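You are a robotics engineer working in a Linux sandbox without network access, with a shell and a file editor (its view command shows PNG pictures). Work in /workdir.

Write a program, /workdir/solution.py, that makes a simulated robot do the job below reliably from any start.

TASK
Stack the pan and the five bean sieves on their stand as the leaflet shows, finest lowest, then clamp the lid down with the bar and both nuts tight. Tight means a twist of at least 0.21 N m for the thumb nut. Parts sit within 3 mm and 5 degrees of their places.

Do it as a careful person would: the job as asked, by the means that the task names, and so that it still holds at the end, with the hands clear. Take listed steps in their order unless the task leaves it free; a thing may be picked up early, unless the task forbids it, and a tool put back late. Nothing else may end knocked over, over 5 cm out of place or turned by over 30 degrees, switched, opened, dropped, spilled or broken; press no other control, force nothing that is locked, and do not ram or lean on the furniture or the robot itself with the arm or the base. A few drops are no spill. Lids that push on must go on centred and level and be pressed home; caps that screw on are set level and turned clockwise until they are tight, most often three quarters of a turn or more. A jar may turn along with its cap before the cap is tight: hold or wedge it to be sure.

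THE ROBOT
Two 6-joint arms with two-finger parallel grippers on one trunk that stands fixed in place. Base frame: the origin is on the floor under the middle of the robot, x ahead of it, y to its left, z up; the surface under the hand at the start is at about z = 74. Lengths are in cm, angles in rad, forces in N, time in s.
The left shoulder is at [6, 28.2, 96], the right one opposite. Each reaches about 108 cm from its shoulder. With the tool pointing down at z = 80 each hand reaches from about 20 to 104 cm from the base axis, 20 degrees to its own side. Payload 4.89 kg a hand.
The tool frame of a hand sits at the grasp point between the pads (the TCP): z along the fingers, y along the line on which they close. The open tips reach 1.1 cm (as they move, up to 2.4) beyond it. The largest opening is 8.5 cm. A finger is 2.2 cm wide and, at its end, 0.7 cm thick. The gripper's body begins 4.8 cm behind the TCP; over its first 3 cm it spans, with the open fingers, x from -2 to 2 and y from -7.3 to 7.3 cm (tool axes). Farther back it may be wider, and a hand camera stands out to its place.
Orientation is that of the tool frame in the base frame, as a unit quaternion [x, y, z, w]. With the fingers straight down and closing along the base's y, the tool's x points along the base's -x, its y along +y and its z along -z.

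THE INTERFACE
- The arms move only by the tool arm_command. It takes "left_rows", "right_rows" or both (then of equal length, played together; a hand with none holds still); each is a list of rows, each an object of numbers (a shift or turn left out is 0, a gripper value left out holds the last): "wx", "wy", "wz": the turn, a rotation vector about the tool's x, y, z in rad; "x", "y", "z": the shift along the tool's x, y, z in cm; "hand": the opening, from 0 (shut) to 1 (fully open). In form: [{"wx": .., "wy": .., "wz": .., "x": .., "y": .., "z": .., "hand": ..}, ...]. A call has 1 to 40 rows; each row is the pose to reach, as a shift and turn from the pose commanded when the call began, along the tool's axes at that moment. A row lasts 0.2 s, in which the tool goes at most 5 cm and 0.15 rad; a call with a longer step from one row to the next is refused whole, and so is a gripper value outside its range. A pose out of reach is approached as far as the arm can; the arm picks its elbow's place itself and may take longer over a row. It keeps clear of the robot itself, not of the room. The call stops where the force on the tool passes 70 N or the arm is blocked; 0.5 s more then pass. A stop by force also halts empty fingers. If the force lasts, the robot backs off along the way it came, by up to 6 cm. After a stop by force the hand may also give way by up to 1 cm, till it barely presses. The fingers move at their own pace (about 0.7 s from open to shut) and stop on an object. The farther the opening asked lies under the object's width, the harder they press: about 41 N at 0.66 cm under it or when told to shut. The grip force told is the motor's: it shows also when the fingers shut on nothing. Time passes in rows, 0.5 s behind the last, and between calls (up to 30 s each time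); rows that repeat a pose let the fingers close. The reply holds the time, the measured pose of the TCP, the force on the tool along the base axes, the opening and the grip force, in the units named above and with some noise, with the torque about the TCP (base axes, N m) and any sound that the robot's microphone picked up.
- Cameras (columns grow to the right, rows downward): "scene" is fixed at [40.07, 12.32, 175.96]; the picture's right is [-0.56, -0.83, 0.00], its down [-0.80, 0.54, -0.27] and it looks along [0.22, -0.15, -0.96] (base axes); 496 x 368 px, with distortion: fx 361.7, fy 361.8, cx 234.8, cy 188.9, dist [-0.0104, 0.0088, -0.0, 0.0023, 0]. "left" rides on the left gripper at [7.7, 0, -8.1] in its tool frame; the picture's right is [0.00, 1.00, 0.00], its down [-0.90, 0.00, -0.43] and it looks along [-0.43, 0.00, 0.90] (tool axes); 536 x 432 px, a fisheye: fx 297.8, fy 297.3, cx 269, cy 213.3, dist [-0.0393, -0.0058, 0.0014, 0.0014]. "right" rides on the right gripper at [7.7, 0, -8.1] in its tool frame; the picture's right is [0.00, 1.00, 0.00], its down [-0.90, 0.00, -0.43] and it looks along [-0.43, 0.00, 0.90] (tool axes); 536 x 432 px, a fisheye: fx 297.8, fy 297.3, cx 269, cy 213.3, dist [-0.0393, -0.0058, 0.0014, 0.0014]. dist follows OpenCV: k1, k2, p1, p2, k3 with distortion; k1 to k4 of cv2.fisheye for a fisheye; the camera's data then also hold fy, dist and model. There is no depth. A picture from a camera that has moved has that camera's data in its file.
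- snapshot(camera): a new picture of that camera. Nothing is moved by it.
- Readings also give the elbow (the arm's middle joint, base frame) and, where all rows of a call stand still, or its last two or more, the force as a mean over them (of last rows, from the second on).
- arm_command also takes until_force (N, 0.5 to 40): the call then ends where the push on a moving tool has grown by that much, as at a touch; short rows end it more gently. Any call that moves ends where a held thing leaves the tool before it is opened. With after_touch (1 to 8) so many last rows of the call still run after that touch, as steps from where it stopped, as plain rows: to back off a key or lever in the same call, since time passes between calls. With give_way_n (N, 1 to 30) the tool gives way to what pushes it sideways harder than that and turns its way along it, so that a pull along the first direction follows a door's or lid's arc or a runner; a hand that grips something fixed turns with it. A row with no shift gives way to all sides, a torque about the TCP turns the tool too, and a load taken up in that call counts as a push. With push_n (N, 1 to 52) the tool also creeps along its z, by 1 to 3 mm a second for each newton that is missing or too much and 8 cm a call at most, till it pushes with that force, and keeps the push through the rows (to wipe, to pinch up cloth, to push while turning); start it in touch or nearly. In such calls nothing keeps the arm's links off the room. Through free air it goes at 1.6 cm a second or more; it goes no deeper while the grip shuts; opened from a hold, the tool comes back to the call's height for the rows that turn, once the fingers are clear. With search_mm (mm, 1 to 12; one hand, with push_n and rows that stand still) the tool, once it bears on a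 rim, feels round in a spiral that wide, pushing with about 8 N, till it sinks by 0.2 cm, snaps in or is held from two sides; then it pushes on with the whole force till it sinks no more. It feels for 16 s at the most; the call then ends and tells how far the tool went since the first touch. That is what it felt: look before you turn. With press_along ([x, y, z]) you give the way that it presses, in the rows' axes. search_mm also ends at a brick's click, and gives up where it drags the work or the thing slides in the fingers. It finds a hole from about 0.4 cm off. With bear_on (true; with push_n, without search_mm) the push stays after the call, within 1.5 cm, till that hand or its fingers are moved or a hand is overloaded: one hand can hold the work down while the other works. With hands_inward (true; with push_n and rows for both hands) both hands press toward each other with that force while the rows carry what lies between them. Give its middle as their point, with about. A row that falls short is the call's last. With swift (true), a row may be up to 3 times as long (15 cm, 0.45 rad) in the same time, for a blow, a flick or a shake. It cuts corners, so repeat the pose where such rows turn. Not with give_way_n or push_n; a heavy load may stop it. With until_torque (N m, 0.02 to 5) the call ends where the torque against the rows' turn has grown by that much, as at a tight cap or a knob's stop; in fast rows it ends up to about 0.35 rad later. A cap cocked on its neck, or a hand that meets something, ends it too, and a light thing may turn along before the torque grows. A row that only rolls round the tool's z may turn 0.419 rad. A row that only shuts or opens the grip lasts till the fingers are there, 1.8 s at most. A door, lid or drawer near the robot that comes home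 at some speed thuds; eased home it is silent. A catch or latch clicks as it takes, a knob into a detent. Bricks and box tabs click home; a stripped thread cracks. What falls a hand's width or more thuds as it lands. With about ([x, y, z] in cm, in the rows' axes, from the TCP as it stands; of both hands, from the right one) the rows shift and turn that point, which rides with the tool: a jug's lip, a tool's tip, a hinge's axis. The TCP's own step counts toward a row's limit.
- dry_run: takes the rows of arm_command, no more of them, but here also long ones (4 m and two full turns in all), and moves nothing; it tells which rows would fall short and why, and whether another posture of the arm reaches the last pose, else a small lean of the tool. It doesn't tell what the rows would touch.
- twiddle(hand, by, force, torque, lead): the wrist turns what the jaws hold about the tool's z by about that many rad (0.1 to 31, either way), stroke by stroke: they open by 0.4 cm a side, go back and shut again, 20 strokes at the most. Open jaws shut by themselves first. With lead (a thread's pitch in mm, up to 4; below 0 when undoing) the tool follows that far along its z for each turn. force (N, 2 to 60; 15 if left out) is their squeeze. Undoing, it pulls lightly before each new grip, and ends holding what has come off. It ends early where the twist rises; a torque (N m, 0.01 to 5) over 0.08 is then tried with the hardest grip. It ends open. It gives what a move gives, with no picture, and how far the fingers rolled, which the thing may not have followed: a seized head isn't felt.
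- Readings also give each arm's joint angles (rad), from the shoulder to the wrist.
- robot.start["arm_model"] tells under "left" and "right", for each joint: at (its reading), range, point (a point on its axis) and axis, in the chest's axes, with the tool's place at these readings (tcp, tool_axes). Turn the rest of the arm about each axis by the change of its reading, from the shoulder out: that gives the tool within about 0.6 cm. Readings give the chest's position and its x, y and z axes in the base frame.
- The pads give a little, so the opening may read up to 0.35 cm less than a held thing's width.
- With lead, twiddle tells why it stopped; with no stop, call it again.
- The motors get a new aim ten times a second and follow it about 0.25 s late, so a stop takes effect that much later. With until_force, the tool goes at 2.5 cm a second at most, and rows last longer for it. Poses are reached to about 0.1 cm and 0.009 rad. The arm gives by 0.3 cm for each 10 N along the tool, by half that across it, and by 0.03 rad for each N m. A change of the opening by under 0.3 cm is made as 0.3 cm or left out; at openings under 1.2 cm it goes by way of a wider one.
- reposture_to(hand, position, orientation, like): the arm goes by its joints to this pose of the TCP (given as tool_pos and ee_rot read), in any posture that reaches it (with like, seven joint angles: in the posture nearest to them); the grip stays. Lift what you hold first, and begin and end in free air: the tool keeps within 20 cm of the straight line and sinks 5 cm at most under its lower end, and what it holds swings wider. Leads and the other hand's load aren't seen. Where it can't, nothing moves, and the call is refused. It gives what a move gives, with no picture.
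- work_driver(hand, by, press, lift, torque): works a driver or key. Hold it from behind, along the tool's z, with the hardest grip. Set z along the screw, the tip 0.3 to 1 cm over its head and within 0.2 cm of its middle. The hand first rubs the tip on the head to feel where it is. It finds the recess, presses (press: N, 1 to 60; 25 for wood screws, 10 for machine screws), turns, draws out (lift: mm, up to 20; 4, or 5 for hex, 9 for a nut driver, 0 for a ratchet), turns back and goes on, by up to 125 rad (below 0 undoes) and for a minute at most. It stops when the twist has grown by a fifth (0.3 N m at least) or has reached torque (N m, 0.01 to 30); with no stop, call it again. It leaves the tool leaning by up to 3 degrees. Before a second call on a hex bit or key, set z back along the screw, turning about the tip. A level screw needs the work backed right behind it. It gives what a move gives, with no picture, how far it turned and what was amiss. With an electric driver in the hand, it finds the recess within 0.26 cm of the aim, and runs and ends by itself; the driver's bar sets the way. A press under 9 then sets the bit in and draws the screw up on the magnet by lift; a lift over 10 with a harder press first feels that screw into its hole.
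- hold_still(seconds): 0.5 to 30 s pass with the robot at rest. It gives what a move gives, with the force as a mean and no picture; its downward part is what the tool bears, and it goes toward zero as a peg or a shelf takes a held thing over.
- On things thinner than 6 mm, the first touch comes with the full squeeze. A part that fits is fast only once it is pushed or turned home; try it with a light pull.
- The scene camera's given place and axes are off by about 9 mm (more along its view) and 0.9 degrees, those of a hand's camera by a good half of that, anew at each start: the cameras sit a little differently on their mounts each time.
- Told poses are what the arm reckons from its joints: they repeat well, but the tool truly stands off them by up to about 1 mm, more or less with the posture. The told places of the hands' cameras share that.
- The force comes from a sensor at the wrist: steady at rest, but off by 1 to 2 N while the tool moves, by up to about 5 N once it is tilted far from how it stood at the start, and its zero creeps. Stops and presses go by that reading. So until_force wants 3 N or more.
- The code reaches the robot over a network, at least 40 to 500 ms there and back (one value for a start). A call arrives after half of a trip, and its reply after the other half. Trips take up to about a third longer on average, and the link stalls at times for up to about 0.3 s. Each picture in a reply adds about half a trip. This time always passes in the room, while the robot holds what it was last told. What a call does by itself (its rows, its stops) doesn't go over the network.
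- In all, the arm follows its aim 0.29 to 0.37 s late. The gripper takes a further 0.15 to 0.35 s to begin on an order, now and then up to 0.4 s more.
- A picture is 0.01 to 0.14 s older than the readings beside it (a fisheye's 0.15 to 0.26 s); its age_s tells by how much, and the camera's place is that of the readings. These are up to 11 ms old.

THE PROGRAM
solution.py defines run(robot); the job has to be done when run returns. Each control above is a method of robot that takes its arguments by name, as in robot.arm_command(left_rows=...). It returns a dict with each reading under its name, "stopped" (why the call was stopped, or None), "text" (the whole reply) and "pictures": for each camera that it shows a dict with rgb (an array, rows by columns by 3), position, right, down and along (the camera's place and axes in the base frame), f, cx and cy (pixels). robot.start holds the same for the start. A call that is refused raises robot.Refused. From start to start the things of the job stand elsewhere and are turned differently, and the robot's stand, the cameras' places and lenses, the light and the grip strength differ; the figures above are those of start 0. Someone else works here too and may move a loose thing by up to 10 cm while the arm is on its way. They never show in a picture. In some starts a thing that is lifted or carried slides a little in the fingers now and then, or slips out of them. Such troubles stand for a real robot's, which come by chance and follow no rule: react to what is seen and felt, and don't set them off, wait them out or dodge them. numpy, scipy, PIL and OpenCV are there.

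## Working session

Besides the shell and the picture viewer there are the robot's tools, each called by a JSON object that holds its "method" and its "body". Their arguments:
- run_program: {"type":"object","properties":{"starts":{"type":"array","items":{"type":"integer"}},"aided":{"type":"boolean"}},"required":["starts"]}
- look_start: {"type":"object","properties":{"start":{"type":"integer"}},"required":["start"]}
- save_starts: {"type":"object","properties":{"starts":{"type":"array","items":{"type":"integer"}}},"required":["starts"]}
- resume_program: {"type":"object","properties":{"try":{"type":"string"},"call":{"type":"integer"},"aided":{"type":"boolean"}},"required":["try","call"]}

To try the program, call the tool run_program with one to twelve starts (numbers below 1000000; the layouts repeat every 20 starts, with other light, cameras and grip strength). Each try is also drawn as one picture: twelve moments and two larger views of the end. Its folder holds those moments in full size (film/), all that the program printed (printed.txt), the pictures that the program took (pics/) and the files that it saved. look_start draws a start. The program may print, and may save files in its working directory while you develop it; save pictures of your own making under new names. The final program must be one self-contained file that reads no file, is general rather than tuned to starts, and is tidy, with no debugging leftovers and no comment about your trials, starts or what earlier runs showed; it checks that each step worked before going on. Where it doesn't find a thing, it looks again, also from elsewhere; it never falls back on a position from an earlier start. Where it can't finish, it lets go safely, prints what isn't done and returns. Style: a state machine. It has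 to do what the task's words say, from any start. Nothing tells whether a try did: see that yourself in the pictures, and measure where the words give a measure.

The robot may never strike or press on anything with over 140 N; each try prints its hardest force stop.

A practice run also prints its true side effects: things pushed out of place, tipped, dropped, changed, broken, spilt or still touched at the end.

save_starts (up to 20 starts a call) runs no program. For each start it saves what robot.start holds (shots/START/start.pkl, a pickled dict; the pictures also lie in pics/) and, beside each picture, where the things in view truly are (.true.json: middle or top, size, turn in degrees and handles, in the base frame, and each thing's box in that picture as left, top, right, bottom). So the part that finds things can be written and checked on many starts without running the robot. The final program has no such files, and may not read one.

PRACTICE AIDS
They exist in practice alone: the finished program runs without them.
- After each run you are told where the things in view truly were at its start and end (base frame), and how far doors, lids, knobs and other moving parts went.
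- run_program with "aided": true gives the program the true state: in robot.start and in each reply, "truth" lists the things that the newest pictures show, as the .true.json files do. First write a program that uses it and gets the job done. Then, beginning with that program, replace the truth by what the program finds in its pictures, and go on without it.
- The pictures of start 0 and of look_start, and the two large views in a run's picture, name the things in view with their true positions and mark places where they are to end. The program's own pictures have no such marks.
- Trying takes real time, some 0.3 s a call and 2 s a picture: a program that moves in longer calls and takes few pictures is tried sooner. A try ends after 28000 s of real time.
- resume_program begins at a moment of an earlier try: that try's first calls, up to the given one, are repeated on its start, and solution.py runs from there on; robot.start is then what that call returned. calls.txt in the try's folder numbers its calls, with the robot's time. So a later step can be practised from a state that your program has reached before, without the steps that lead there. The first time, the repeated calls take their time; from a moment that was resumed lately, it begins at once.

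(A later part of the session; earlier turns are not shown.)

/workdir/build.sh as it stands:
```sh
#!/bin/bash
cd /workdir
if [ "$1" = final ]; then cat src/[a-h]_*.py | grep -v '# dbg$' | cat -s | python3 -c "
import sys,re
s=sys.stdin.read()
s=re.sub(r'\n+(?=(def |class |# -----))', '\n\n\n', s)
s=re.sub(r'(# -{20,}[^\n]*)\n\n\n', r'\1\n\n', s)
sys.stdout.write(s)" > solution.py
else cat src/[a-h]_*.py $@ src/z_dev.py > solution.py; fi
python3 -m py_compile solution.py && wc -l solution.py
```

```bash
cd /workdir && cat src/e_job.py; cat src/z_dev.py
```

```text
# ---------------------------------------------------------------- the job

BENCH = ((26, 100), (-64, 40))                                  # where loose parts are looked for
DEPTH = {"ring": 4.0, "lid": 4.1, "bar": 2.65, "nut": 2.8}      # height of the TCP over the foot of a gripped part
GIRTH = {"ring": 0.45, "lid": 1.8, "bar": 3.4, "nut": 2.95}     # opening when it is gripped
SLACK = {"ring": 1.6, "lid": 1.8, "bar": 1.0, "nut": 1.3}       # further opening on the way down to it
LEAD = 0.125 / (2 * np.pi)                                      # a nut's advance for each rad
TIGHT, TIGHTEN_TO = 0.21, 0.32                                  # N m
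ATTEMPTS = 6


class Job:
    """The state machine: each state is a method that does one step and returns the next state."""

    def __init__(self, robot):
        self.arms = [Arm(robot, "left"), Arm(robot, "right")]
        self.stand, self.bar = stand(), bar()
        self.nuts = [nut("first nut"), nut("second nut")]
        self.layers = [pan(), *(sieve(name, hue) for name, hue in SIEVES.items()), lid()]
        self.order = [*self.layers, self.bar, *self.nuts]
        self.seats = {part: frame((0, 0, PLATE + PITCH * level)) for level, part in enumerate(self.layers)}
        self.seats[self.bar] = raised(self.seats[self.layers[-1]], LID_TOP - 0.05)
        for side, part in zip((-1, 1), self.nuts):
            self.seats[part] = frame((side * ROD, 0, ROD_TOP - 0.4))
        self.placed, self.tight = [], False
        self.attempts = {}
        self.arm, self.part = self.arms[1], self.order[0]
        self.hold = None                # where the part lies in the tool's frame while it is held
        self.goal = None                # where the part is to go
        self.rods = {}                  # for each nut, the arm that put it on and where that arm has the rod

    def run(self):
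        state = self.survey
        while state is not None:
            print('==', state.__name__, self.part.name, self.arm.side, 't', self.arm.robot.clock, 'call', self.arm.robot.n)  # dbg
            try:
                state = state()
            except (Trouble, self.arm.robot.Refused) as trouble:
                print(f"{self.part.name}: {trouble}")
                self.attempts[self.part] = self.attempts.get(self.part, 0) + 1
                if state == self.give_up:
                    break
                state = self.recover if self.attempts[self.part] < ATTEMPTS else self.give_up
        left = [part.name for part in self.order if part not in self.placed]
        if left or not self.tight:
            print("Not done: " + (f"not in place: {', '.join(left)}; " if left else "") + "the nuts are not both tight.")
        else:
            print("Done: pan, sieves and lid are stacked, and the bar is clamped with both nuts tight.")

    # ------------------------------------------------------------ keeping track of things

    def others(self, part=None):
        return [other for other in (self.stand, *self.order) if other is not part and other.pose is not None]

    def seat(self, part):
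        return self.stand.pose @ self.seats[part]

    def put_stand(self, pose):
        self.stand.pose = pose
        for part in self.placed:
            part.pose = self.seat(part)

    def look(self):
        view = self.arm.look()
        if self.hold is not None:
            self.part.pose = view.hand @ self.hold
        return view

    def find(self, part, views, area=BENCH):
        """Look for a loose part in the views; sets its pose and returns whether it was found."""
        others = self.others(part)
        least = 0.3 if part.name == "pan" else 0.4
        best = (least, None)
        for view in views:
            own = [other for other in views if other.arm is view.arm and view.arm.calibrated]
            for certainty, pose in sightings(view, part, area, others):
                if len(own) > 1:
                    pose = fit(own, part, pose, others, 0.3)
                    certainty *= min(1.0, (agreement(own, part, pose, others) or 0.0) / 0.7) ** 2
                if part.pose is not None and apart(pose, part.pose) < 1.5:
                    certainty += 0.15
                best = max(best, (certainty, pose), key=lambda entry: entry[0])
            if best[0] > 0.55:
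                break
        print('      find', part.name, '%.2f' % best[0], fmt(best[1]) if best[1] is not None else None)  # dbg
        if best[1] is not None:
            part.pose = best[1]
        return best[1] is not None

    def find_near(self, part, view, span=12):
        x, y = part.pose[:2, 3]
        return self.find(part, [view], ((x - span, x + span), (y - span, y + span)))

    def search(self, part):
        """Look for a part from one place after another, with either hand."""
        spots = [((x, side * y, 110), heading) for heading in (np.pi, 0.6 * np.pi, 1.4 * np.pi)
                 for x, y in ((64, 14), (68, 34), (46, 30)) for side in (-1, 1)]
        spots.sort(key=lambda spot: (spot[1] != np.pi, (spot[0][1] > 0) != (self.arm.side == "left")))
        if part.pose is not None:
            x, y = part.pose[:2, 3]
            spots.insert(0, ((np.clip(x - 3, 42, 80), np.clip(y, -40, 35), 108), np.pi))
        for position, heading in spots:
            self.use(self.arms[int(position[1] < 0)])
            self.travel(self.arm.within_reach(hand_pose(position, heading)), opening=Arm.OPEN)
            if self.find(part, [self.look()]):
                return
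        self.attempts[self.part] = self.attempts.get(self.part, 0) + 2
        raise Trouble(f"the {part.name} is nowhere to be seen")

    def watch_stand(self, view):
        """Bring the stand's pose up to date; returns False if the view shows that it has gone."""
        others = self.others(self.stand)
        pose = fit([view], self.stand, self.stand.pose, others, 0.4)
        match = agreement([view], self.stand, pose, others)
        print('      stand', fmt(pose), match)  # dbg
        if match is None:
            return True
        if match < 0.55:
            before, loose = self.stand.pose, [other for other in others if other not in self.placed]
            x, y = before[:2, 3]
            found = sightings(view, self.stand, ((x - 12, x + 12), (y - 12, y + 12)), loose)
            if not found:
                return False
            pose = max(found, key=lambda entry: entry[0])[1]
            if pose[:2, 0] @ before[:2, 0] < 0:
                pose = pose @ frame(turn=np.pi * UP)
        self.put_stand(pose)
        return True

    # ------------------------------------------------------------ planning

    def clearance(self, arm, pose, opening, part):
        """The least gap between the hand and the other parts, on the way down to a pose."""
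        points = arm.underside(pose, opening)
        return min(solid.distance(carry(inverse(other.pose), points)).min() for other in self.others(part)
                   for solid in other.solids if not solid.hole and solid.high - solid.low > 0.1)

    def cost(self, arm, pose, opening, part):
        """How awkward a pose of the hand is; infinite if it will not do."""
        if not arm.reaches(pose):
            return np.inf
        gap = self.clearance(arm, pose, opening, part)
        if gap < 0.1:
            return np.inf
        _, stretch, knuckle = arm.posture(raised(pose, 10))
        return (3 / gap * (gap < 3) + 0.25 * arm.roll_at(pose) ** 2 + 0.03 * stretch + 0.4 * max(0, stretch - 74)
                + 0.4 * max(0, -52 - knuckle[1]))

    def grasps(self, part):
        """The poses in which a hand can take a part from where it is."""
        headings = np.arange(24) * np.pi / 12 if part.round else yaw_of(part.pose) + np.array([0, np.pi])
        offsets = {"ring": [(0, side * (RING - WALL / 2), 0) for side in (-1, 1)],
                   "bar": [(x, 0, 0) for x in (0, -2, 2, -4, 4, -6, 6)]}.get(part.kind, [(0, 0, 0)])
        return [(hand_pose(part.pose[:3, 3] + DEPTH[part.kind] * UP, heading) @ frame(offset), 0.5 * abs(offset[0]))
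                for heading in headings for offset in offsets]

    def deliveries(self, arm, part, hold, goal):
        """(cost, pose) for the ways in which a hand can bring a held part to a goal, the best first."""
        turn = yaw_of(goal) - heading_and_lean(goal @ inverse(hold))[0]
        turns = turn + np.arange(12) * np.pi / 6 if part.round else (0, np.pi)
        poses = [goal @ frame(turn=angle * UP) @ inverse(hold) for angle in turns]
        opening = GIRTH[part.kind] + SLACK[part.kind]
        return sorted(((self.cost(arm, pose, opening, part), pose) for pose in poses), key=lambda entry: entry[0])

    def plan(self, part, goal, arms):
        """The best (arm, grasp) for bringing a part to a goal, or None."""
        best = (np.inf, None)
        for arm in arms:
            ends = {}
            for grasp, extra in self.grasps(part):
                cost = extra + self.cost(arm, grasp, GIRTH[part.kind] + SLACK[part.kind], part) + 1.5 * (arm is not self.arm)
                if cost < best[0]:
                    hold = inverse(grasp) @ part.pose
                    key = tuple(hold[:2, 3].round(1) + 0.0)
                    if key not in ends:
                        ends[key] = self.deliveries(arm, part, hold, goal)
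                    cost += min(end + 0.4 * abs(arm.roll_at(pose) - arm.roll_at(grasp)) for end, pose in ends[key])
                    best = min(best, (cost, (arm, grasp)), key=lambda entry: entry[0])
        return best[1]

    def free_spot(self, part, near):
        """A place on the table, in reach of both hands, where the part can be put down."""
        spots = [upright(x, y, TABLE, np.pi / 2) for x in range(38, 64, 3) for y in range(-36, 16, 3)]
        gaps = [min(other.solids[0].distance(carry(inverse(other.pose), spot[None, :3, 3]))[0]
                    - 3 * (other is self.stand) for other in self.others(part)) for spot in spots]
        need = max(part.solids[0].half) + 5
        return min(zip(spots, gaps), key=lambda entry: 20 * max(0, need - entry[1]) + apart(entry[0], near))[0]

    # ------------------------------------------------------------ moving

    def move(self, *targets, **options):
        stopped = self.arm.go(*targets, **options)
        if stopped:
            raise Trouble(f"the {self.arm.side} arm stopped: {stopped}")

    def travel(self, target, **options):
        self.move(*self.arm.route(target), **options)

    def park(self, arm):
        rest = hand_pose((40, -46 * arm.sign, 108), np.pi)
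        if apart(arm.pose, rest) > 2 and arm.go(*arm.route(rest)):
            raise Trouble(f"the {arm.side} arm stopped: {arm.stopped}")

    def use(self, arm):
        self.park(self.arms[arm is self.arms[0]])
        self.arm = arm

    def gripping(self):
        girth = GIRTH[self.part.kind]
        return girth - 0.3 < self.arm.width < girth + 0.5

    def check_hold(self):
        """Look at the held part, note where it lies in the fingers, and return the view."""
        view = self.look()
        hold = in_hand(view, self.part, self.hold) if self.gripping() else None
        if hold is None:
            raise Trouble("it is not in the hand as it should be")
        self.hold, self.part.pose = hold, view.hand @ hold
        return view

    def let_go(self):
        self.arm.grip(GIRTH[self.part.kind] + SLACK[self.part.kind])
        self.hold = None

    def rise(self, height=TRAVEL):
        if self.arm.position[2] < height - 0.3:
            self.move(self.arm.within_reach(raised(self.arm.pose, height - self.arm.position[2])))

    # ------------------------------------------------------------ states

    def survey(self):
        """Look over the bench with both hands, and let each measure its camera round the stand."""
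        views = []
        for x, y, z in ((54, 26, 114), (70, 30, 108)):
            routes = [arm.route(hand_pose((x, -arm.sign * y, z), np.pi)) for arm in self.arms]
            if go_together(self.arms, routes, Arm.OPEN):
                raise Trouble("the arms stopped on their way to look round")
            views += [arm.look() for arm in self.arms]
        if not self.find(self.stand, views):
            self.search(self.stand)
        for arm in self.arms:
            self.use(arm)
            spot = self.stand.pose[:2, 3] + 7 * unit(arm.base[:2] - self.stand.pose[:2, 3])
            ahead = np.pi + arm.posture(hand_pose((*spot, TRAVEL), np.pi))[0]
            for turn, back, z in ((-1.7, 0, 104), (-0.6, 5, 112), (0.6, 0, 104), (1.7, 2, 108)):
                self.travel(arm.within_reach(hand_pose((spot[0] - back, spot[1], z), ahead + turn)))
                views.insert(0, arm.look())
            own = [view for view in views if view.arm is arm]
            marks = [part for part in (self.stand, *self.layers[1:-1], self.bar) if self.confirm(part, own)]
            for part, pose in zip(marks, calibrate(arm, own, marks, self.others)):
                part.pose = pose
            print('      mount', arm.side, arm.mount.round(4), [part.name for part in marks], fmt(self.stand.pose))  # dbg
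            if self.stand not in marks or (agreement(own[:4], self.stand, self.stand.pose, self.others(self.stand)) or 0) < 0.6:
                arm.mount, self.stand.pose = np.zeros(6), None
                raise Trouble(f"the {arm.side} camera could not be measured")
            arm.calibrated = True
        for part in sorted(self.order, key=lambda part: part.name == "pan"):
            if part.pose is None:
                self.find(part, views)
        return self.approach

    def confirm(self, part, views):
        if part.pose is None:
            return self.find(part, views)
        return any(self.find_near(part, view, 3) for view in views)

    def approach(self):
        """Go over the next part until it is seen to lie where the grasp was planned."""
        part = self.part = next(part for part in self.order if part not in self.placed)
        if part.pose is None:
            self.search(part)
        opening = GIRTH[part.kind] + SLACK[part.kind]
        for _ in range(5):
            self.goal = self.seat(part)
            choice = self.plan(part, self.goal, self.arms)
            if choice is None:
                self.goal = self.free_spot(part, self.stand.pose)
                choice = self.plan(part, self.goal, self.arms)
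            if choice is None:
                raise Trouble("no hand can get at it")
            arm, grasp = choice
            self.use(arm)
            planned, hover = part.pose, arm.within_reach(raised(grasp, 9))
            self.travel(hover, opening=opening)
            view = self.look()
            if not self.find_near(part, view):
                self.search(part)
                continue
            if part.round:
                shift = shifted(np.eye(4), part.pose[:3, 3] - planned[:3, 3])
            else:
                if part.pose[:2, 0] @ planned[:2, 0] < 0:
                    part.pose = part.pose @ frame(turn=np.pi * UP)
                shift = part.pose @ inverse(planned)
            self.grasp = shift @ grasp
            print('      grasp', arm.side, fmt(self.grasp), 'moved %.2f' % apart(self.grasp, grasp), 'gap %.2f' % self.clearance(arm, self.grasp, opening, part))  # dbg
            if apart(self.grasp, grasp) < 1.2 and abs(wrap(yaw_of(self.grasp) - yaw_of(grasp))) < 0.1:
                return self.take
        raise Trouble("it does not stay where it is seen")

    def take(self):
        """Go down, grip the part and lift it."""
        arm, part = self.arm, self.part
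        self.move(raised(self.grasp, 6), raised(self.grasp, 3), speed=2.5)
        if arm.touch(self.grasp, speed=0.5):
            raise Trouble("the fingers met something on the way down")
        arm.grip(0)
        print('      grip', arm.width, arm.force, fmt(arm.pose))  # dbg
        if not self.gripping():
            raise Trouble("the fingers did not close on it")
        self.hold = inverse(arm.pose) @ part.pose
        self.hold[:2, 3] = (inverse(self.grasp) @ part.pose)[:2, 3]
        self.check_hold()
        self.move(raised(self.grasp, 2), speed=1.0)
        self.rise()
        self.check_hold()
        return self.sight if self.goal[2, 3] > TABLE + 1 else self.set_down

    def delivery(self):
        """The pose of the hand that puts the held part at its goal."""
        arm = self.arm
        cost, pose = min(self.deliveries(arm, self.part, self.hold, self.goal),
                         key=lambda entry: entry[0] + 0.4 * abs(arm.roll_at(entry[1]) - arm.roll))
        if not np.isfinite(cost):
            raise Trouble("the hand cannot bring it to its place")
        return pose

    def aim(self, pose):
        """The delivery pose, corrected for a new goal or hold."""
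        exact = self.goal @ inverse(self.hold)
        turn = heading_and_lean(pose)[0] - heading_and_lean(exact)[0]
        turn = turn if self.part.round else np.pi * np.round(turn / np.pi)
        return self.goal @ frame(turn=turn * UP) @ inverse(self.hold)

    def sight(self):
        """Bring the camera over the place where the part goes, and measure that place."""
        arm, part = self.arm, self.part
        for _ in range(3):
            self.goal = self.seat(part)
            self.release = self.delivery()
            beside = {"ring": (-3, 0, 0), "lid": (-7.5, 0, 0), "bar": (0, -6 * arm.sign * np.sign(self.release[1, 1] + self.release[0, 1]), 0), "nut": (-3, 0, 0)}[part.kind]
            self.travel(arm.within_reach(raised(self.release @ frame(beside), TRAVEL - self.release[2, 3])), speed=3.5)
            view, before = self.check_hold(), self.stand.pose
            if self.watch_stand(view) and apart(before, self.stand.pose) < 1.5:
                self.goal = self.measure_seat(view)
                return self.lower
        raise Trouble("the stand is not where it was")

    def measure_seat(self, view):
        """Where the part has to go, by the thing that it will rest on or pass over."""
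        part, seat = self.part, self.seat(self.part)
        if part.kind == "nut":
            tip = self.rod_tip(view, self.seats[part][0, 3])
            return seat if tip is None else upright(*tip, seat[2, 3])
        if part.kind == "bar":
            tips = [self.rod_tip(view, x) for x in (-ROD, ROD)]
            return seat
        if not self.placed:
            return seat
        below = self.placed[-1]
        others = self.others(below)
        others = [other for other in others if other not in self.placed]
        pose = fit([view], below, below.pose, others, 0.3)
        match = agreement([view], below, pose, others)
        print('      below', below.name, fmt(pose), match, 'off', (pose - below.pose)[:2, 3].round(2))  # dbg
        if match is None or match < 0.55:
            return seat
        off = pose[:3, 3] - below.pose[:3, 3]
        return shifted(seat, off - unit(off) * min(0.03, np.linalg.norm(off)))

    def rod_tip(self, view, x):
        tip, guess = rod_tip(), self.stand.pose @ frame((x, 0, ROD_TOP))
        pose = fit([view], tip, guess, [self.part], 0.25)
        match = agreement([view], tip, pose, [self.part])
        print('      rod', x, fmt(pose), match, 'off', (pose - guess)[:2, 3].round(2))  # dbg
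        return pose[:2, 3] if match is not None and match > 0.55 else None

    def lower(self):
        """Lower the part on to its seat, and feel that it gets all the way down."""
        arm, part = self.arm, self.part
        entry = {"ring": SPIGOT, "lid": SPIGOT, "bar": 2.3, "nut": 0.4}[part.kind]
        self.release = self.aim(self.release)
        near = raised(self.release, entry + 3.5)
        self.move(*arm.route(near, arm.position[2]), speed=3.5)
        view = self.check_hold()
        self.watch_stand(view); self.measure_seat(view)  # dbg
        self.release = self.aim(self.release)
        self.move(raised(self.release, entry + 2), raised(self.release, entry + 0.6), speed=1.2)
        arm.rest()
        print('      over', (arm.pose - self.release)[:3, 3].round(2), arm.force)  # dbg
        touched = arm.touch(raised(self.release, -0.6), speed=0.25)
        short = arm.position[2] - self.release[2, 3]
        print('      touched', touched, 'short %.2f' % short, (arm.pose - self.release)[:2, 3].round(2), arm.force)  # dbg
        if touched and short > 0.22:
            arm.send([row()] * 3, push_n=8, search_mm=4)
            short = arm.position[2] - self.release[2, 3]
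            print('      searched', 'short %.2f' % short, (arm.pose - self.release)[:2, 3].round(2), arm.force)  # dbg
        if not touched or short > 0.22 or not self.gripping():
            raise Trouble("it did not go down on to its seat")
        if part.kind == "nut":
            return self.start_thread
        self.let_go()
        part.pose = self.goal
        return self.inspect

    def seated(self, view, part):
        others = [other for other in self.others(part) if other not in self.placed]
        pose = fit([view], part, self.seat(part), others, 0.3)
        pose = settle([view], part, pose, others, level_freedom(part) + (0, 0, 0.3, 0.05, 0.05, 0))
        error, match = inverse(self.seat(part)) @ pose, agreement([view], part, pose, others)
        print('      seated', part.name, fmt(error), match)  # dbg
        return (match or 0) > 0.45 and np.linalg.norm(error[:2, 3]) < 0.4 and abs(error[2, 3]) < 0.45 and tilt_of(error) < 0.06

    def inspect(self):
        """See from above that the part has stayed on its seat."""
        self.rise()
        view = self.look()
        self.watch_stand(view)
        if not self.seated(view, self.part):
            raise Trouble("it does not sit right")
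        self.placed.append(self.part)
        self.put_stand(self.stand.pose)
        return self.approach

    def start_thread(self):
        """Turn the nut on to the rod under a light push, and pull to feel that the thread has caught."""
        arm, part = self.arm, self.part
        for _ in range(4):
            axis = arm.pose @ self.hold
            sense = min(2.6, Arm.ROLL - 0.05 - arm.roll)
            if sense > 1:
                self.move(raised(axis @ frame(turn=-sense / 2 * UP) @ inverse(self.hold), -0.15),
                          raised(axis @ frame(turn=-sense * UP) @ inverse(self.hold), -0.2), until_torque=0.15)
                arm.rest()
                rest, low = arm.force[2], arm.pose
                arm.send([row((0, 0, -0.15)), row((0, 0, -0.3)), *[row((0, 0, -0.35))] * 3])
                print('      pull', rest, arm.force, (arm.pose - low)[:3, 3].round(2), low[2, 3], arm.twist)  # dbg
                caught = arm.force[2] < -3 and arm.position[2] - low[2, 3] < 0.2
                arm.send([row((0, 0, 0.25))] * 2)
                if caught:
                    self.rods[part] = (arm, (arm.pose @ self.hold)[:3, 3])
                    self.hold = None
                    self.placed.append(part)
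                    self.put_stand(self.stand.pose)
                    return self.run_down
            arm.spin(0.1 - Arm.ROLL - arm.roll, GIRTH["nut"] + 1, wait=4)
            self.move(hand_pose((arm.pose @ self.hold)[:3, 3] + DEPTH["nut"] * UP, heading_and_lean(arm.pose)[0]))
            arm.grip(0)
            self.hold = frame((0, 0, DEPTH["nut"]), (np.pi, 0, 0))
        raise Trouble("its thread does not catch")

    def regrip(self, part):
        """Open, wind the wrist back and close on the nut again, centred on its rod."""
        arm, axis = self.rods[part]
        arm.spin(0.05 - Arm.ROLL - arm.roll, GIRTH["nut"] + 1, wait=4)
        self.move(hand_pose(axis + DEPTH["nut"] * UP, heading_and_lean(arm.pose)[0]), speed=1.0)

    def stroke(self, part):
        """One turn of the wrist with the nut; returns whether the nut came down on the bar."""
        arm, axis = self.rods[part]
        self.regrip(part)
        angle, start = Arm.ROLL - 0.05 - arm.roll, arm.roll
        stopped = arm.spin(angle, GIRTH["nut"] - 0.35, LEAD * angle, wait=4, until_torque=0.08)
        axis[2] -= LEAD * (arm.roll - start)
        print('      stroke %.2f' % (arm.roll - start), axis.round(2), arm.force, arm.twist, arm.width, stopped)  # dbg
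        return stopped is not None

    def run_down(self):
        """Spin the nut down: the first to just over the bar, so that the bar stays level, the second on to it."""
        part = self.part
        first = part is self.nuts[0]
        bar_top = self.seat(self.bar)[2, 3] + BAR_HEIGHT
        for _ in range(12):
            if (first and self.rods[part][1][2] < bar_top + 0.15) or self.stroke(part):
                break
        else:
            raise Trouble("it does not come down on the bar")
        self.leave_nut()
        return self.approach if first else self.tighten

    def leave_nut(self):
        self.arm.grip(GIRTH["nut"] + 1.2)
        self.rise()

    def tighten(self):
        """Tighten the nuts in turn, until each is found still tight after the other."""
        for part in self.nuts * 2:
            self.part = part
            arm, axis = self.rods[part]
            self.use(arm)
            over = hand_pose(axis + DEPTH["nut"] * UP, np.pi + arm.posture(arm.pose)[0] + 2.5)
            self.travel(over, opening=GIRTH["nut"] + 1.2, speed=3.0)
            for _ in range(6):
                if self.stroke(part):
                    break
            for i in range(30):  # dbg
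                arm.spin(0.05, 0, wait=3 * (i == 0)); arm.rest()  # dbg
                print('      torque', round(arm.roll, 3), arm.twist, arm.force, arm.position)  # dbg
                if abs(arm.twist) > 0.33 or arm.roll > 2.85: break  # dbg
            self.leave_nut()
        self.tight = True
        return self.finish

    def finish(self):
        self.rise()
        self.look()
        for arm in self.arms:
            self.park(arm)
        return None

    def set_down(self):
        """Put the held part down on a free spot of the table, to be taken afresh."""
        arm = self.arm
        self.goal = self.free_spot(self.part, self.stand.pose)
        release = self.delivery()
        self.travel(raised(release, 3), speed=3.5)
        arm.touch(raised(release, -1), speed=0.4)
        self.let_go()
        self.part.pose = self.goal
        self.rise()
        return self.approach

    def recover(self):
        """After a mishap: get the hand clear, and find out where the part is."""
        arm, part = self.arm, self.part
        arm.rest()
        if not all(arm.calibrated for arm in self.arms):
            return self.survey
        if self.hold is not None and self.gripping():
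            self.rise()
            return self.set_down
        self.let_go()
        self.rise()
        if part in self.placed:
            return self.run_down
        return self.approach

    def give_up(self):
        if self.hold is not None and self.gripping():
            self.rise()
            self.set_down()
        self.let_go()
        return self.finish()


def run(robot):
    Job(robot).run()


# ---- development logging
import pickle as _pickle, time as _time
class _Logged:
    def __init__(s, robot):
        s._r = robot; s.start = robot.start; s.Refused = robot.Refused; s.n = 0; s.clock = robot.start.get('clock')
        s.f = open('log.pkl', 'wb'); _pickle.dump(('start', {}, robot.start), s.f); s.f.flush()
    def __getattr__(s, name):
        fn = getattr(s._r, name)
        def call(**k):
            r = fn(**k); s.n += 1
            s.clock = r.get('clock', s.clock)
            _pickle.dump((name, k, r), s.f); s.f.flush()
            if r.get('stopped'): print('   [%d t=%s %s stopped: %s]' % (s.n, s.clock, name, r['stopped']))
            return r
        return call
_run = run
def run(robot):
    global _R
    _R = _Logged(robot); t = _time.time()
    try: _run(_R)
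    finally: print('robot time', _R.clock, 'calls', _R.n, 'real', round(_time.time() - t), 'wall', _time.strftime('%H:%M:%S'), 'cpu', round(_time.process_time(), 1))
```

```bash
cd /workdir && cat t6.py dev.py lay.py logs.py replay.py; ./build.sh; ls runs
```

```text
from dev import *
class Rb:
    def __init__(s,st): s.start=st; s.clock=0; s.n=0
import lay
for i in range(20):
    st=pickle.load(open(f'shots/{i}/start.pkl','rb')); J=Job(Rb(st)); P=mkparts(lay.layout(i)); nuts=[p for p in P if p.name=='nut']
    for p in [J.stand]+J.order:
        q=nuts.pop() if p.kind=='nut' else [q for q in P if q.name==p.name][0]; p.pose=q.pose
    s='%2d '%i; t=time.time()
    for p in J.order:
        c=J.plan(p,J.seat(p),J.arms)
        if c is None: s+='%s NONE|'%p.name[:3]
        else:
            a,g=c; J.arm=a; J.part=p; J.hold=inverse(g)@p.pose; J.goal=J.seat(p); a.roll=a.roll_at(g); op=GIRTH[p.kind]+SLACK[p.kind]; gap=J.clearance(a,g,op,p); d=J.delivery()
            s+='%s %s %4.1f>%4.1f g%.1f,%.1f%s|'%(p.name[:3],a.side[0],a.roll,a.roll_at(d),min(gap,9),J.clearance(a,d,op,p),' x%.0f'%J.hold[0,3] if p.kind=='bar' else '')
        J.placed.append(p); J.put_stand(J.stand.pose)
    print(s,'%.1fs'%(time.time()-t))
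import numpy as np,cv2,time
np.set_printoptions(suppress=True,linewidth=220,precision=3)
from logs import *; from mont import mont
import glob,os
for _f in sorted(glob.glob('/workdir/src/[a-h]_*.py')): exec(compile(open(_f).read(),_f,'exec'))
class FakeArm:
    def __init__(s,side): s.side=side; s.mount=np.zeros(6); s.calibrated=False
def mkview(s,arms):
    side=s.get('side') or s['cam']; a=arms[side]; r=s['read']
    a.pose=frame(r[side+'_tool_pos'],Rotation.from_quat(r[side+'_ee_rot']).as_rotvec()); a.width=r[side+'_width']
    v=View(s['pic'],a); v.rgb=s['pic']['rgb']; v.s=s; v.side=side; return v
def mkparts(truth):
    out=[]
    for t in truth:
        n=t['name']; p=None
        if 'stand' in n and 'sieve' in n: p=stand()
        elif 'pan' in n: p=pan()
        elif 'lid' in n: p=lid()
        elif 'sieve' in n and n.split()[0] in SIEVES: p=sieve(n.split()[0],SIEVES[n.split()[0]])
        elif 'clamp bar' in n: p=bar()
        elif 'thumb nut' in n: p=nut('nut')
        if p: p.pose=upright(*t['centre'][:2],t['foot_top_z'][0],np.radians(t['yaw'])); p.true=p.pose.copy(); out.append(p)
    return out
def alltruth(S):
    T={}
    for s in S:
        for t in s['truth'] or []: T.setdefault((t['name'],round(t['centre'][0]),round(t['centre'][1])),t)
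    return list(T.values())
def overlay(v,items,sc=2,others=None,crop=None):
    im=cv2.resize(v.rgb[...,::-1].copy(),None,fx=sc,fy=sc,interpolation=cv2.INTER_CUBIC)
    for part,pose in items:
        l=Outline(v,part,pose,[p for p in (others or []) if p is not part])
        if not l.count: continue
        o,f=l.offsets(2.5)
        for u,g in zip(l.pixels,(f>.03)&(abs(o)<1)):
            cv2.circle(im,tuple(np.round(((u+.5)*sc-.5)*16).astype(int)),14,(0,255,0) if g else (255,0,255),-1,cv2.LINE_AA,4)
    if crop: im=im[crop[1]*sc:crop[3]*sc,crop[0]*sc:crop[2]*sc]
    return im
RUNS=['007_start%d'%i for i in(1,2,3,7,10,12,15,16)]

def old(run,idx,arms): return [mkview(pickle.load(open('/workdir/runs/%s/snap_%03d.pkl'%(run,i),'rb')),arms) for i in idx]
import json,glob,numpy as np
def layout(i):
    T={}
    for c in('scene','left','right'):
        for t in json.load(open(f'/workdir/shots/{i}/pics/000_{c}.true.json'))['things']:
            T[(t['name'],tuple(t['centre']))]=t
    return list(T.values())
if __name__=='__main__':
    for i in range(20):
        s='%2d '%i
        for n in('stand','pan','blue','green','yellow','orange','red','lid','bar','nut'):
            for t in layout(i):
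                if n in t['name']:
                    c=np.array(t['centre'][:2]); s+='%s%s L%3.0f R%3.0f|'%(n[:3],'(%d)'%t['yaw'] if n=='stand' else '',np.linalg.norm(c-[6,42]),np.linalg.norm(c-[6,-42]))
        print(s)
import pickle,numpy as np
def read(run):
    out=[]
    with open(f'/workdir/runs/{run}/log.pkl','rb') as f:
        while True:
            try: out.append(pickle.load(f))
            except EOFError: return out
def shots(run):
    "list of dict(side,pic,read,truth,call)"
    last={}; out=[]
    for i,(n,k,r) in enumerate(read(run)):
        if 'left_tool_pos' in r or 'right_tool_pos' in r: last={**last,**{a:b for a,b in r.items() if a not in('pictures','truth')}}
        if n=='snapshot':
            t=r.get('truth'); t=t['things'] if isinstance(t,dict) else t
            out.append(dict(side=k['camera'],pic=r['pictures'][k['camera']],read=last,truth=t,call=i))
    return out
# feed logged replies to the program (valid only while it makes the same kinds of calls)
import sys,types,numpy as np,time
from logs import read
L=read(sys.argv[1])
class Refused(Exception): pass
class End(BaseException): pass
class R:
    start=L[0][2]; n=0; clock=0; Refused=Refused
    def __getattr__(s,name):
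        def f(**k):
            i=s.n+1
            while i<len(L) and not(L[i][0]==name and (name!='snapshot' or L[i][1]==k)): i+=1
            if i>=len(L): raise End
            s.n=i; s.clock=L[i][2].get('clock',s.clock); return L[i][2]
        return f
import glob
g={}
for f in sorted(glob.glob('/workdir/src/[a-h]_*.py')): exec(compile(open(f).read(),f,'exec'),g)
try: g['run'](R())
except End: print('end of log')
1321 solution.py
002_start12
003_start0
004_start0
005_start0
006_start0
007_start1
007_start10
007_start12
007_start15
007_start16
007_start2
007_start3
007_start7
```

View /workdir/start0/pics/000_scene.png

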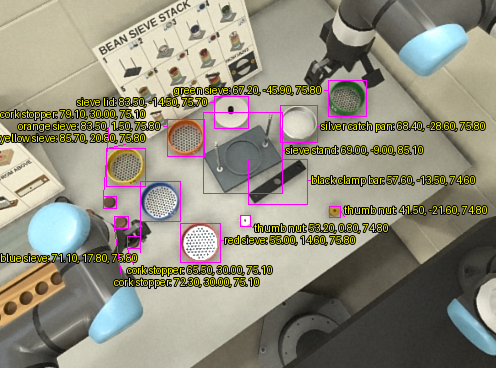

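{"method": "run_program", "body": {"starts": [0,2,3,5], "aided": true}}

```text
start 0: the program ran to its end; ended at 961 s after 584 calls; force stops 0; side effects: none; picture: runs/008_start0/film.png
truly, at the start (base frame, cm): sieve stand middle [69.0, -9.0, 85.1], turned -94.0 degrees; silver catch pan middle [68.4, -28.6, 75.8], turned -66.0 degrees; blue sieve middle [71.1, 17.8, 75.8], turned -76.0 degrees; green sieve middle [67.2, -45.9, 75.8], turned 7.0 degrees; yellow sieve middle [85.7, 20.8, 75.8], turned 83.0 degrees; orange sieve middle [83.5, 1.5, 75.8], turned -90.0 degrees; red sieve middle [55.0, 14.6, 75.8], turned 119.0 degrees; sieve lid middle [83.5, -14.5, 75.7], turned 90.0 degrees; black clamp bar middle [57.6, -13.5, 74.6], turned -89.0 degrees; thumb nut middle [53.2, 0.8, 74.8], turned -151.0 degrees; thumb nut middle [41.5, -21.6, 74.8], turned 88.0 degrees; cork stopper middle [65.5, 30.0, 75.1], turned 90.0 degrees; cork stopper middle [65.5, 36.8, 75.1], turned 90.0 degrees; cork stopper middle [72.3, 30.0, 75.1], turned 90.0 degrees; cork stopper middle [72.3, 36.8, 75.1], turned 90.0 degrees; cork stopper middle [79.1, 30.0, 75.1], turned 90.0 degrees
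truly, at the end (base frame, cm): sieve stand middle [69.0, -9.0, 85.1], turned -94.0 degrees; silver catch pan middle [69.0, -9.0, 77.8], turned -41.0 degrees; blue sieve middle [69.0, -9.0, 80.6], turned -109.0 degrees; green sieve middle [69.0, -9.0, 83.4], turned 78.0 degrees; yellow sieve middle [68.9, -9.0, 86.2], turned 49.0 degrees; orange sieve middle [68.9, -9.0, 89.0], turned -93.0 degrees; red sieve middle [69.0, -9.0, 91.8], turned 116.0 degrees; sieve lid middle [69.0, -9.0, 94.5], turned 85.0 degrees; black clamp bar middle [69.0, -9.1, 94.6], turned -94.0 degrees; thumb nut middle [68.5, -16.6, 96.0], turned 155.0 degrees; thumb nut middle [69.6, -1.4, 96.0], turned -6.0 degrees; cork stopper middle [65.5, 36.8, 75.1], turned 90.0 degrees; cork stopper middle [65.5, 30.0, 75.1], turned 90.0 degrees
.283 0.18 [-0.07 -0.37  0.49] [ 68.45 -16.54  98.06]
      torque -2.236 0.21 [ 0.03 -0.47  0.27] [ 68.45 -16.54  98.06]
      torque -2.183 0.19 [-0.23 -0.24  0.38] [ 68.45 -16.53  98.06]
      torque -2.138 0.3 [-0.01 -0.5   0.47] [ 68.45 -16.53  98.06]
      torque -2.086 0.26 [-0.15 -0.34  0.64] [ 68.46 -16.53  98.06]
      torque -2.035 0.23 [-0.17 -0.36  0.48] [ 68.46 -16.53  98.05]
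      torque -1.988 0.24 [-0.35 -0.51  0.61] [ 68.46 -16.53  98.05]
      torque -1.934 0.27 [-0.2  -0.29  0.39] [ 68.46 -16.53  98.04]
      torque -1.888 0.28 [-0.12 -0.02  0.54] [ 68.46 -16.52  98.04]
      torque -1.836 0.25 [-0.06 -0.27  0.52] [ 68.46 -16.52  98.03]
      torque -1.789 0.28 [2.49 2.56 0.09] [ 68.46 -16.53  98.03]
      torque -1.74 0.29 [-0.13 -0.31  0.66] [ 68.46 -16.53  98.03]
      torque -1.684 0.3 [0.05 0.12 0.13] [ 68.47 -16.53  98.04]
      torque -1.639 0.25 [2.25 1.88 0.08] [ 68.47 -16.56  98.04]
      torque -1.588 0.19 [-0.07 -0.2   0.31] [ 68.47 -16.56  98.03]
      torque -1.536 0.1 [-0.49 -0.08 -0.15] [ 68.47 -16.55  98.04]
      torque -1.487 0.23 [-0.39 -0.29 -0.25] [ 68.47 -16.55  98.06]
      torque -1.433 0.22 [-0.39 -0.11 -0.05] [ 68.48 -16.54  98.07]
      torque -1.381 0.08 [-0.46 -0.18 -0.07] [ 68.48 -16.54  98.09]
      torque -1.332 -0.04 [-0.48 -0.05 -0.13] [ 68.48 -16.54  98.1 ]
      torque -1.278 -0.09 [ 1.76  0.65 -0.37] [ 68.47 -16.61  98.12]
   [561 t=928.6 arm_command stopped: stopped in row 6 (right hand): the torque grew by the amount asked; the commanded pose is now the measured one]
      stroke 0.01 [69.56 -1.43 95.13] [0.  0.3 0.1] -0.11 2.97 stopped in row 6 (right hand): the torque grew by the amount asked; the commanded pose is now the measured one
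      torque -2.761 0.21 [-0.54 -0.13  0.22] [69.53 -1.43 97.96]
      torque -2.712 0.14 [-0.14 -0.08  0.42] [69.52 -1.43 97.95]
      torque -2.662 0.07 [-0.2  -0.26  0.56] [69.52 -1.43 97.94]
      torque -2.613 0.21 [-0.09 -0.03  0.46] [69.52 -1.42 97.94]
      torque -2.559 -0.01 [-0.51 -0.01  0.25] [69.51 -1.42 97.93]
      torque -2.503 -0.07 [-0.41  0.09  0.09] [69.51 -1.41 97.92]
      torque -2.457 -0.06 [ 0.29 -0.07  0.11] [69.52 -1.42 97.92]
      torque -2.41 0.04 [ 0.39 -0.28 -1.13] [69.55 -1.43 97.92]
      torque -2.363 0.38 [ 0.84 -0.86 -1.01] [69.58 -1.42 97.89]
== finish second nut right t 953.9 call 581
Done: pan, sieves and lid are stacked, and the bar is clamped with both nuts tight.
robot time 960.8 calls 584 real 2692 wall 18:41:49 cpu 20.5

start 2: the program ran to its end; ended at 775 s after 471 calls; force stops 0; side effects: none; picture: runs/008_start2/film.png
truly, at the start (base frame, cm): sieve stand middle [62.3, -2.8, 85.1], turned -90.0 degrees; silver catch pan middle [74.5, -22.9, 75.8], turned -91.0 degrees; blue sieve middle [63.4, 20.8, 75.8], turned -84.0 degrees; green sieve middle [79.3, -41.1, 75.8], turned -41.0 degrees; yellow sieve middle [79.7, 23.8, 75.8], turned -84.0 degrees; orange sieve middle [77.7, 10.2, 75.8], turned -95.0 degrees; red sieve middle [39.5, 10.5, 75.8], turned -35.0 degrees; sieve lid middle [77.4, -6.6, 75.7], turned 100.0 degrees; black clamp bar middle [43.3, -17.0, 74.6], turned -117.0 degrees; thumb nut middle [59.1, -22.0, 74.8], turned -109.0 degrees; thumb nut middle [52.2, -29.5, 74.8], turned -76.0 degrees; cork stopper middle [60.5, 35.0, 75.1], turned 90.0 degrees; cork stopper middle [67.3, 35.0, 75.1], turned 90.0 degrees; cork stopper middle [60.5, 41.8, 75.1], turned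 90.0 degrees; cork stopper middle [67.3, 41.8, 75.1], turned 90.0 degrees; cork stopper middle [74.1, 35.0, 75.1], turned 90.0 degrees
truly, at the end (base frame, cm): sieve stand middle [62.2, -2.7, 85.1], turned -90.0 degrees; silver catch pan middle [62.2, -2.7, 77.8], turned -60.0 degrees; blue sieve middle [62.2, -2.6, 80.6], turned -115.0 degrees; green sieve middle [62.2, -2.6, 83.4], turned 5.0 degrees; yellow sieve middle [62.2, -2.7, 86.2], turned -86.0 degrees; orange sieve middle [62.2, -2.7, 89.0], turned -108.0 degrees; red sieve middle [62.1, -2.7, 91.8], turned -49.0 degrees; sieve lid middle [62.2, -2.7, 94.5], turned 100.0 degrees; black clamp bar middle [62.2, -2.7, 94.6], turned -90.0 degrees; thumb nut middle [62.3, 4.9, 96.5], turned 52.0 degrees; thumb nut middle [62.2, -10.3, 96.1], turned -6.0 degrees; cork stopper middle [60.5, 41.8, 75.1], turned 90.0 degrees; cork stopper middle [60.5, 35.0, 75.1], turned 90.0 degrees; cork stopper middle [67.3, 41.8, 75.1], turned 90.0 degrees; cork stopper middle [67.3, 35.0, 75.1], turned 90.0 degrees
e row's line, as far along as the tool got]
      touched True short 0.05 [0.1  0.01] [0.5 0.5 0.9]
== start_thread second nut right t 503.8 call 304
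      pull 3.29 [ 5.88 -7.66 -2.55] [0. 0. 0.] 98.67 0.02
      pull 2.47 [10.57 -1.4  -2.71] [-0.04  0.    0.01] 98.67 0.0
      pull 2.95 [10.86 -1.31 -2.85] [-0.09 -0.02  0.04] 98.54 0.04
      pull 2.92 [10.82 -1.7  -2.6 ] [-0.04  0.01  0.01] 98.41 0.04
second nut: its thread does not catch
== recover second nut right t 572.4 call 332
   [334 t=574.9 arm_command stopped: stopped in row 4 (right hand): the held thing left the tool; the commanded pose is now the measured one]
second nut: the right arm stopped: stopped in row 4 (right hand): the held thing left the tool; the commanded pose is now the measured one
== recover second nut right t 574.9 call 334
== approach second nut right t 579.4 call 337
      find second nut 0.40 None
      find second nut 0.40 None
      find second nut 0.40 None
      find second nut 0.40 None
      find second nut 0.40 None
      find second nut 0.40 None
      find second nut 0.40 None
      find second nut 0.40 None
      find second nut 0.40 None
      find second nut 0.40 None
      find second nut 0.40 None
      find second nut 0.40 None
      find second nut 0.40 None
      find second nut 0.40 None
      find second nut 0.40 None
      find second nut 0.40 None
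      find second nut 0.40 None
      find second nut 0.40 None
      find second nut 0.40 None
      find second nut 0.40 None
second nut: the second nut is nowhere to be seen
== recover second nut left t 677.6 call 402
== approach second nut left t 681.1 call 404
      find second nut 0.40 None
      find second nut 0.40 None
      find second nut 0.40 None
      find second nut 0.40 None
      find second nut 0.40 None
      find second nut 0.40 None
      find second nut 0.40 None
      find second nut 0.40 None
      find second nut 0.40 None
      find second nut 0.40 None
      find second nut 0.40 None
      find second nut 0.40 None
      find second nut 0.40 None
      find second nut 0.40 None
      find second nut 0.40 None
      find second nut 0.40 None
      find second nut 0.40 None
      find second nut 0.40 None
      find second nut 0.40 None
      find second nut 0.40 None
second nut: the second nut is nowhere to be seen
== give_up second nut right t 768.2 call 467
Not done: not in place: second nut; the nuts are not both tight.
robot time 775.4 calls 471 real 1494 wall 18:21:51 cpu 27.7

start 3: the program ran to its end; ended at 981 s after 557 calls; force stops 0; side effects: none; picture: runs/008_start3/film.png
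truly, at the start (base frame, cm): sieve stand middle [64.8, -6.4, 85.1], turned -88.0 degrees; silver catch pan middle [77.5, -23.5, 75.8], turned 90.0 degrees; blue sieve middle [63.2, 24.9, 75.8], turned -155.0 degrees; green sieve middle [60.3, -39.4, 75.8], turned -105.0 degrees; yellow sieve middle [77.5, 20.0, 75.8], turned -90.0 degrees; orange sieve middle [78.5, 6.5, 75.8], turned -90.0 degrees; red sieve middle [58.7, 10.9, 75.8], turned -89.0 degrees; sieve lid middle [78.5, -9.5, 75.7], turned 90.0 degrees; black clamp bar middle [47.8, -5.6, 74.6], turned -53.0 degrees; thumb nut middle [59.6, -21.5, 74.8], turned -17.0 degrees; thumb nut middle [64.6, -28.6, 74.8], turned -173.0 degrees; cork stopper middle [67.3, 35.0, 75.1], turned 90.0 degrees; cork stopper middle [74.1, 35.0, 75.1], turned 90.0 degrees; cork stopper middle [60.5, 35.0, 75.1], turned 90.0 degrees; cork stopper middle [67.3, 41.8, 75.1], turned 90.0 degrees; cork stopper middle [74.1, 41.8, 75.1], turned 90.0 degrees
truly, at the end (base frame, cm): sieve stand middle [64.7, -6.4, 85.1], turned -88.0 degrees; silver catch pan middle [64.6, -6.4, 77.8], turned 112.0 degrees; blue sieve middle [64.6, -6.5, 80.6], turned -161.0 degrees; green sieve middle [64.5, -6.5, 83.4], turned -53.0 degrees; yellow sieve middle [64.5, -6.5, 86.2], turned -118.0 degrees; orange sieve middle [64.5, -6.5, 89.0], turned -105.0 degrees; red sieve middle [64.5, -6.5, 91.8], turned -97.0 degrees; sieve lid middle [64.5, -6.5, 94.5], turned 91.0 degrees; black clamp bar middle [64.6, -6.4, 94.6], turned -88.0 degrees; thumb nut middle [64.9, -14.0, 96.0], turned -17.0 degrees; thumb nut middle [64.5, 1.2, 95.9], turned 74.0 degrees; cork stopper middle [60.5, 41.8, 75.1], turned 90.0 degrees; cork stopper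 middle [60.5, 35.0, 75.1], turned 90.0 degrees; cork stopper middle [67.3, 41.8, 75.1], turned 90.0 degrees; cork stopper middle [67.3, 35.0, 75.1], turned 90.0 degrees
99 0.14] [ 64.96 -14.03  98.04]
      torque -1.295 0.15 [4.9  2.07 0.12] [ 64.96 -14.03  98.04]
   [492 t=899.3 arm_command stopped: stopped in row 1 (right hand): the torque grew by the amount asked; the commanded pose is now the measured one]
      stroke -0.01 [64.45  1.02 95.15] [1.3 0.4 0.1] 0.07 2.95 stopped in row 1 (right hand): the torque grew by the amount asked; the commanded pose is now the measured one
      torque -2.758 0.22 [ 1.41 -0.2   0.57] [64.38  1.12 97.91]
      torque -2.71 0.11 [ 1.52 -0.38  0.52] [64.38  1.12 97.9 ]
      torque -2.662 0.16 [ 1.4  -0.07  0.1 ] [64.37  1.13 97.89]
      torque -2.602 0.08 [ 1.68 -0.2   0.39] [64.37  1.14 97.89]
      torque -2.553 0.11 [ 1.89 -0.15  0.29] [64.37  1.15 97.88]
      torque -2.501 0.07 [ 1.43 -0.31  0.48] [64.36  1.16 97.87]
      torque -2.454 0.1 [3.59 2.62 0.19] [64.4   1.15 97.87]
      torque -2.4 -0.05 [1.57 0.04 0.64] [64.4   1.16 97.87]
      torque -2.36 0.23 [ 1.65 -0.09  0.13] [64.4   1.17 97.87]
      torque -2.307 0.18 [-0.55  1.17  0.07] [64.37  1.17 97.84]
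      torque -2.264 0.33 [0.01 1.48 0.02] [64.41  1.16 97.84]
      torque -2.217 0.28 [2.09 3.91 0.39] [64.42  1.17 97.88]
      torque -2.162 0.25 [2.49 3.59 0.26] [64.43  1.16 97.89]
      torque -2.112 0.25 [1.61 4.23 0.01] [64.41  1.18 97.89]
      torque -2.066 0.23 [ 2.83  3.61 -0.25] [64.45  1.15 97.9 ]
      torque -2.012 0.2 [3.21 2.78 0.2 ] [64.43  1.17 97.9 ]
      torque -1.96 0.23 [3.49 2.96 0.1 ] [64.47  1.15 97.91]
      torque -1.911 0.1 [3.59 3.2  0.22] [64.44  1.17 97.92]
      torque -1.861 0.1 [ 3.69  3.01 -0.04] [64.44  1.19 97.91]
      torque -1.808 0.05 [ 3.88  2.76 -0.07] [64.49  1.16 97.91]
      torque -1.752 -0.02 [4.03 2.72 0.23] [64.49  1.15 97.92]
      torque -1.712 0.15 [3.97 2.79 0.07] [64.49  1.15 97.93]
      torque -1.665 0.32 [ 4.33  2.6  -0.03] [64.49  1.15 97.94]
      torque -1.618 0.29 [4.42 2.54 0.21] [64.49  1.16 97.95]
      torque -1.562 0.22 [4.29 2.29 0.28] [64.49  1.15 97.95]
      torque -1.517 0.21 [4.73 2.27 0.66] [64.51  1.12 97.96]
      torque -1.461 0.26 [4.88 2.36 0.36] [64.53  1.1  97.95]
      torque -1.414 0.19 [5.4  3.22 0.26] [64.51  1.14 97.95]
      torque -1.365 0.22 [ 4.78  2.13 -0.03] [64.52  1.09 97.96]
      torque -1.312 0.18 [4.93 2.59 0.13] [64.51  1.11 97.96]
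== finish second nut right t 975.2 call 554
Done: pan, sieves and lid are stacked, and the bar is clamped with both nuts tight.
robot time 980.9 calls 557 real 3070 wall 18:48:06 cpu 20.4

start 5: the program ran to its end; ended at 1023 s after 480 calls; force stops 0; side effects: none; picture: runs/008_start5/film.png
truly, at the start (base frame, cm): sieve stand middle [69.5, -10.0, 85.1], turned -90.0 degrees; silver catch pan middle [79.4, -28.7, 75.8], turned 99.0 degrees; blue sieve middle [68.4, 18.5, 75.8], turned 90.0 degrees; green sieve middle [72.9, -46.4, 75.8], turned -156.0 degrees; yellow sieve middle [85.4, 20.6, 75.8], turned -10.0 degrees; orange sieve middle [83.5, 1.5, 75.8], turned -90.0 degrees; red sieve middle [61.0, 6.0, 75.8], turned -90.0 degrees; sieve lid middle [83.5, -14.5, 75.7], turned 90.0 degrees; black clamp bar middle [51.2, -8.6, 74.6], turned -147.0 degrees; thumb nut middle [54.8, -32.8, 74.8], turned -100.0 degrees; thumb nut middle [62.3, -27.5, 74.8], turned -24.0 degrees; cork stopper middle [65.5, 30.0, 75.1], turned 90.0 degrees; cork stopper middle [72.3, 30.0, 75.1], turned 90.0 degrees; cork stopper middle [65.5, 36.8, 75.1], turned 90.0 degrees; cork stopper middle [72.3, 36.8, 75.1], turned 90.0 degrees; cork stopper middle [79.1, 30.0, 75.1], turned 90.0 degrees
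truly, at the end (base frame, cm): sieve stand middle [68.9, -1.8, 85.1], turned -88.0 degrees; silver catch pan middle [68.9, -1.8, 77.8], turned 129.0 degrees; blue sieve middle [68.9, -1.8, 80.6], turned 92.0 degrees; green sieve middle [68.9, -1.8, 83.4], turned -79.0 degrees; yellow sieve middle [68.9, -1.9, 86.2], turned -38.0 degrees; orange sieve middle [68.9, -1.8, 89.0], turned -86.0 degrees; red sieve middle [68.9, -1.9, 91.8], turned -86.0 degrees; sieve lid middle [68.9, -1.9, 94.5], turned 93.0 degrees; black clamp bar middle [69.0, -1.8, 94.6], turned -87.0 degrees; thumb nut middle [68.7, 5.8, 96.5], turned 42.0 degrees; thumb nut middle [69.2, -9.4, 96.1], turned 25.0 degrees; cork stopper middle [65.5, 36.8, 75.1], turned 90.0 degrees; cork stopper middle [65.5, 30.0, 75.1], turned 90.0 degrees
got]
      touched True short 0.06 [0.07 0.  ] [-0.1  0.6  1.1]
== start_thread second nut right t 675.7 call 314
      pull 3.52 [ 2.8   4.56 -2.21] [0. 0. 0.] 98.75 0.05
      pull 5.01 [ 1.56  4.57 -0.61] [ 0.   -0.01  0.  ] 98.69 0.02
      pull 4.96 [ 1.83  4.54 -0.57] [0. 0. 0.] 98.56 0.05
      pull 5.29 [ 3.68  0.61 -2.16] [0.01 0.   0.01] 98.45 0.04
second nut: its thread does not catch
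== recover second nut right t 755.6 call 342
== set_down second nut right t 759.1 call 344
   [345 t=761.2 arm_command stopped: stopped in row 4 (right hand): the held thing left the tool; the commanded pose is now the measured one]
second nut: the right arm stopped: stopped in row 4 (right hand): the held thing left the tool; the commanded pose is now the measured one
== recover second nut right t 761.2 call 345
== approach second nut right t 765.2 call 347
      find second nut 0.40 None
      find second nut 0.40 None
      find second nut 0.40 None
      find second nut 0.40 None
      find second nut 0.40 None
      find second nut 0.40 None
      find second nut 0.40 None
      find second nut 0.40 None
      find second nut 0.40 None
      find second nut 0.40 None
      find second nut 0.40 None
      find second nut 0.40 None
      find second nut 0.40 None
      find second nut 0.40 None
      find second nut 0.40 None
      find second nut 0.40 None
      find second nut 0.40 None
      find second nut 0.40 None
      find second nut 0.40 None
      find second nut 0.40 None
second nut: the second nut is nowhere to be seen
== recover second nut left t 885.0 call 410
== approach second nut left t 890.1 call 412
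      find second nut 0.40 None
      find second nut 0.40 None
      find second nut 0.40 None
      find second nut 0.40 None
      find second nut 0.40 None
      find second nut 0.40 None
      find second nut 0.40 None
      find second nut 0.40 None
      find second nut 0.40 None
      find second nut 0.40 None
      find second nut 0.40 None
      find second nut 0.40 None
      find second nut 0.40 None
      find second nut 0.40 None
      find second nut 0.40 None
      find second nut 0.40 None
      find second nut 0.40 None
      find second nut 0.40 None
      find second nut 0.40 None
      find second nut 0.40 None
second nut: the second nut is nowhere to be seen
== give_up second nut left t 1013.4 call 476
Not done: not in place: second nut; the nuts are not both tight.
robot time 1022.8 calls 480 real 1838 wall 18:27:35 cpu 28.9
```

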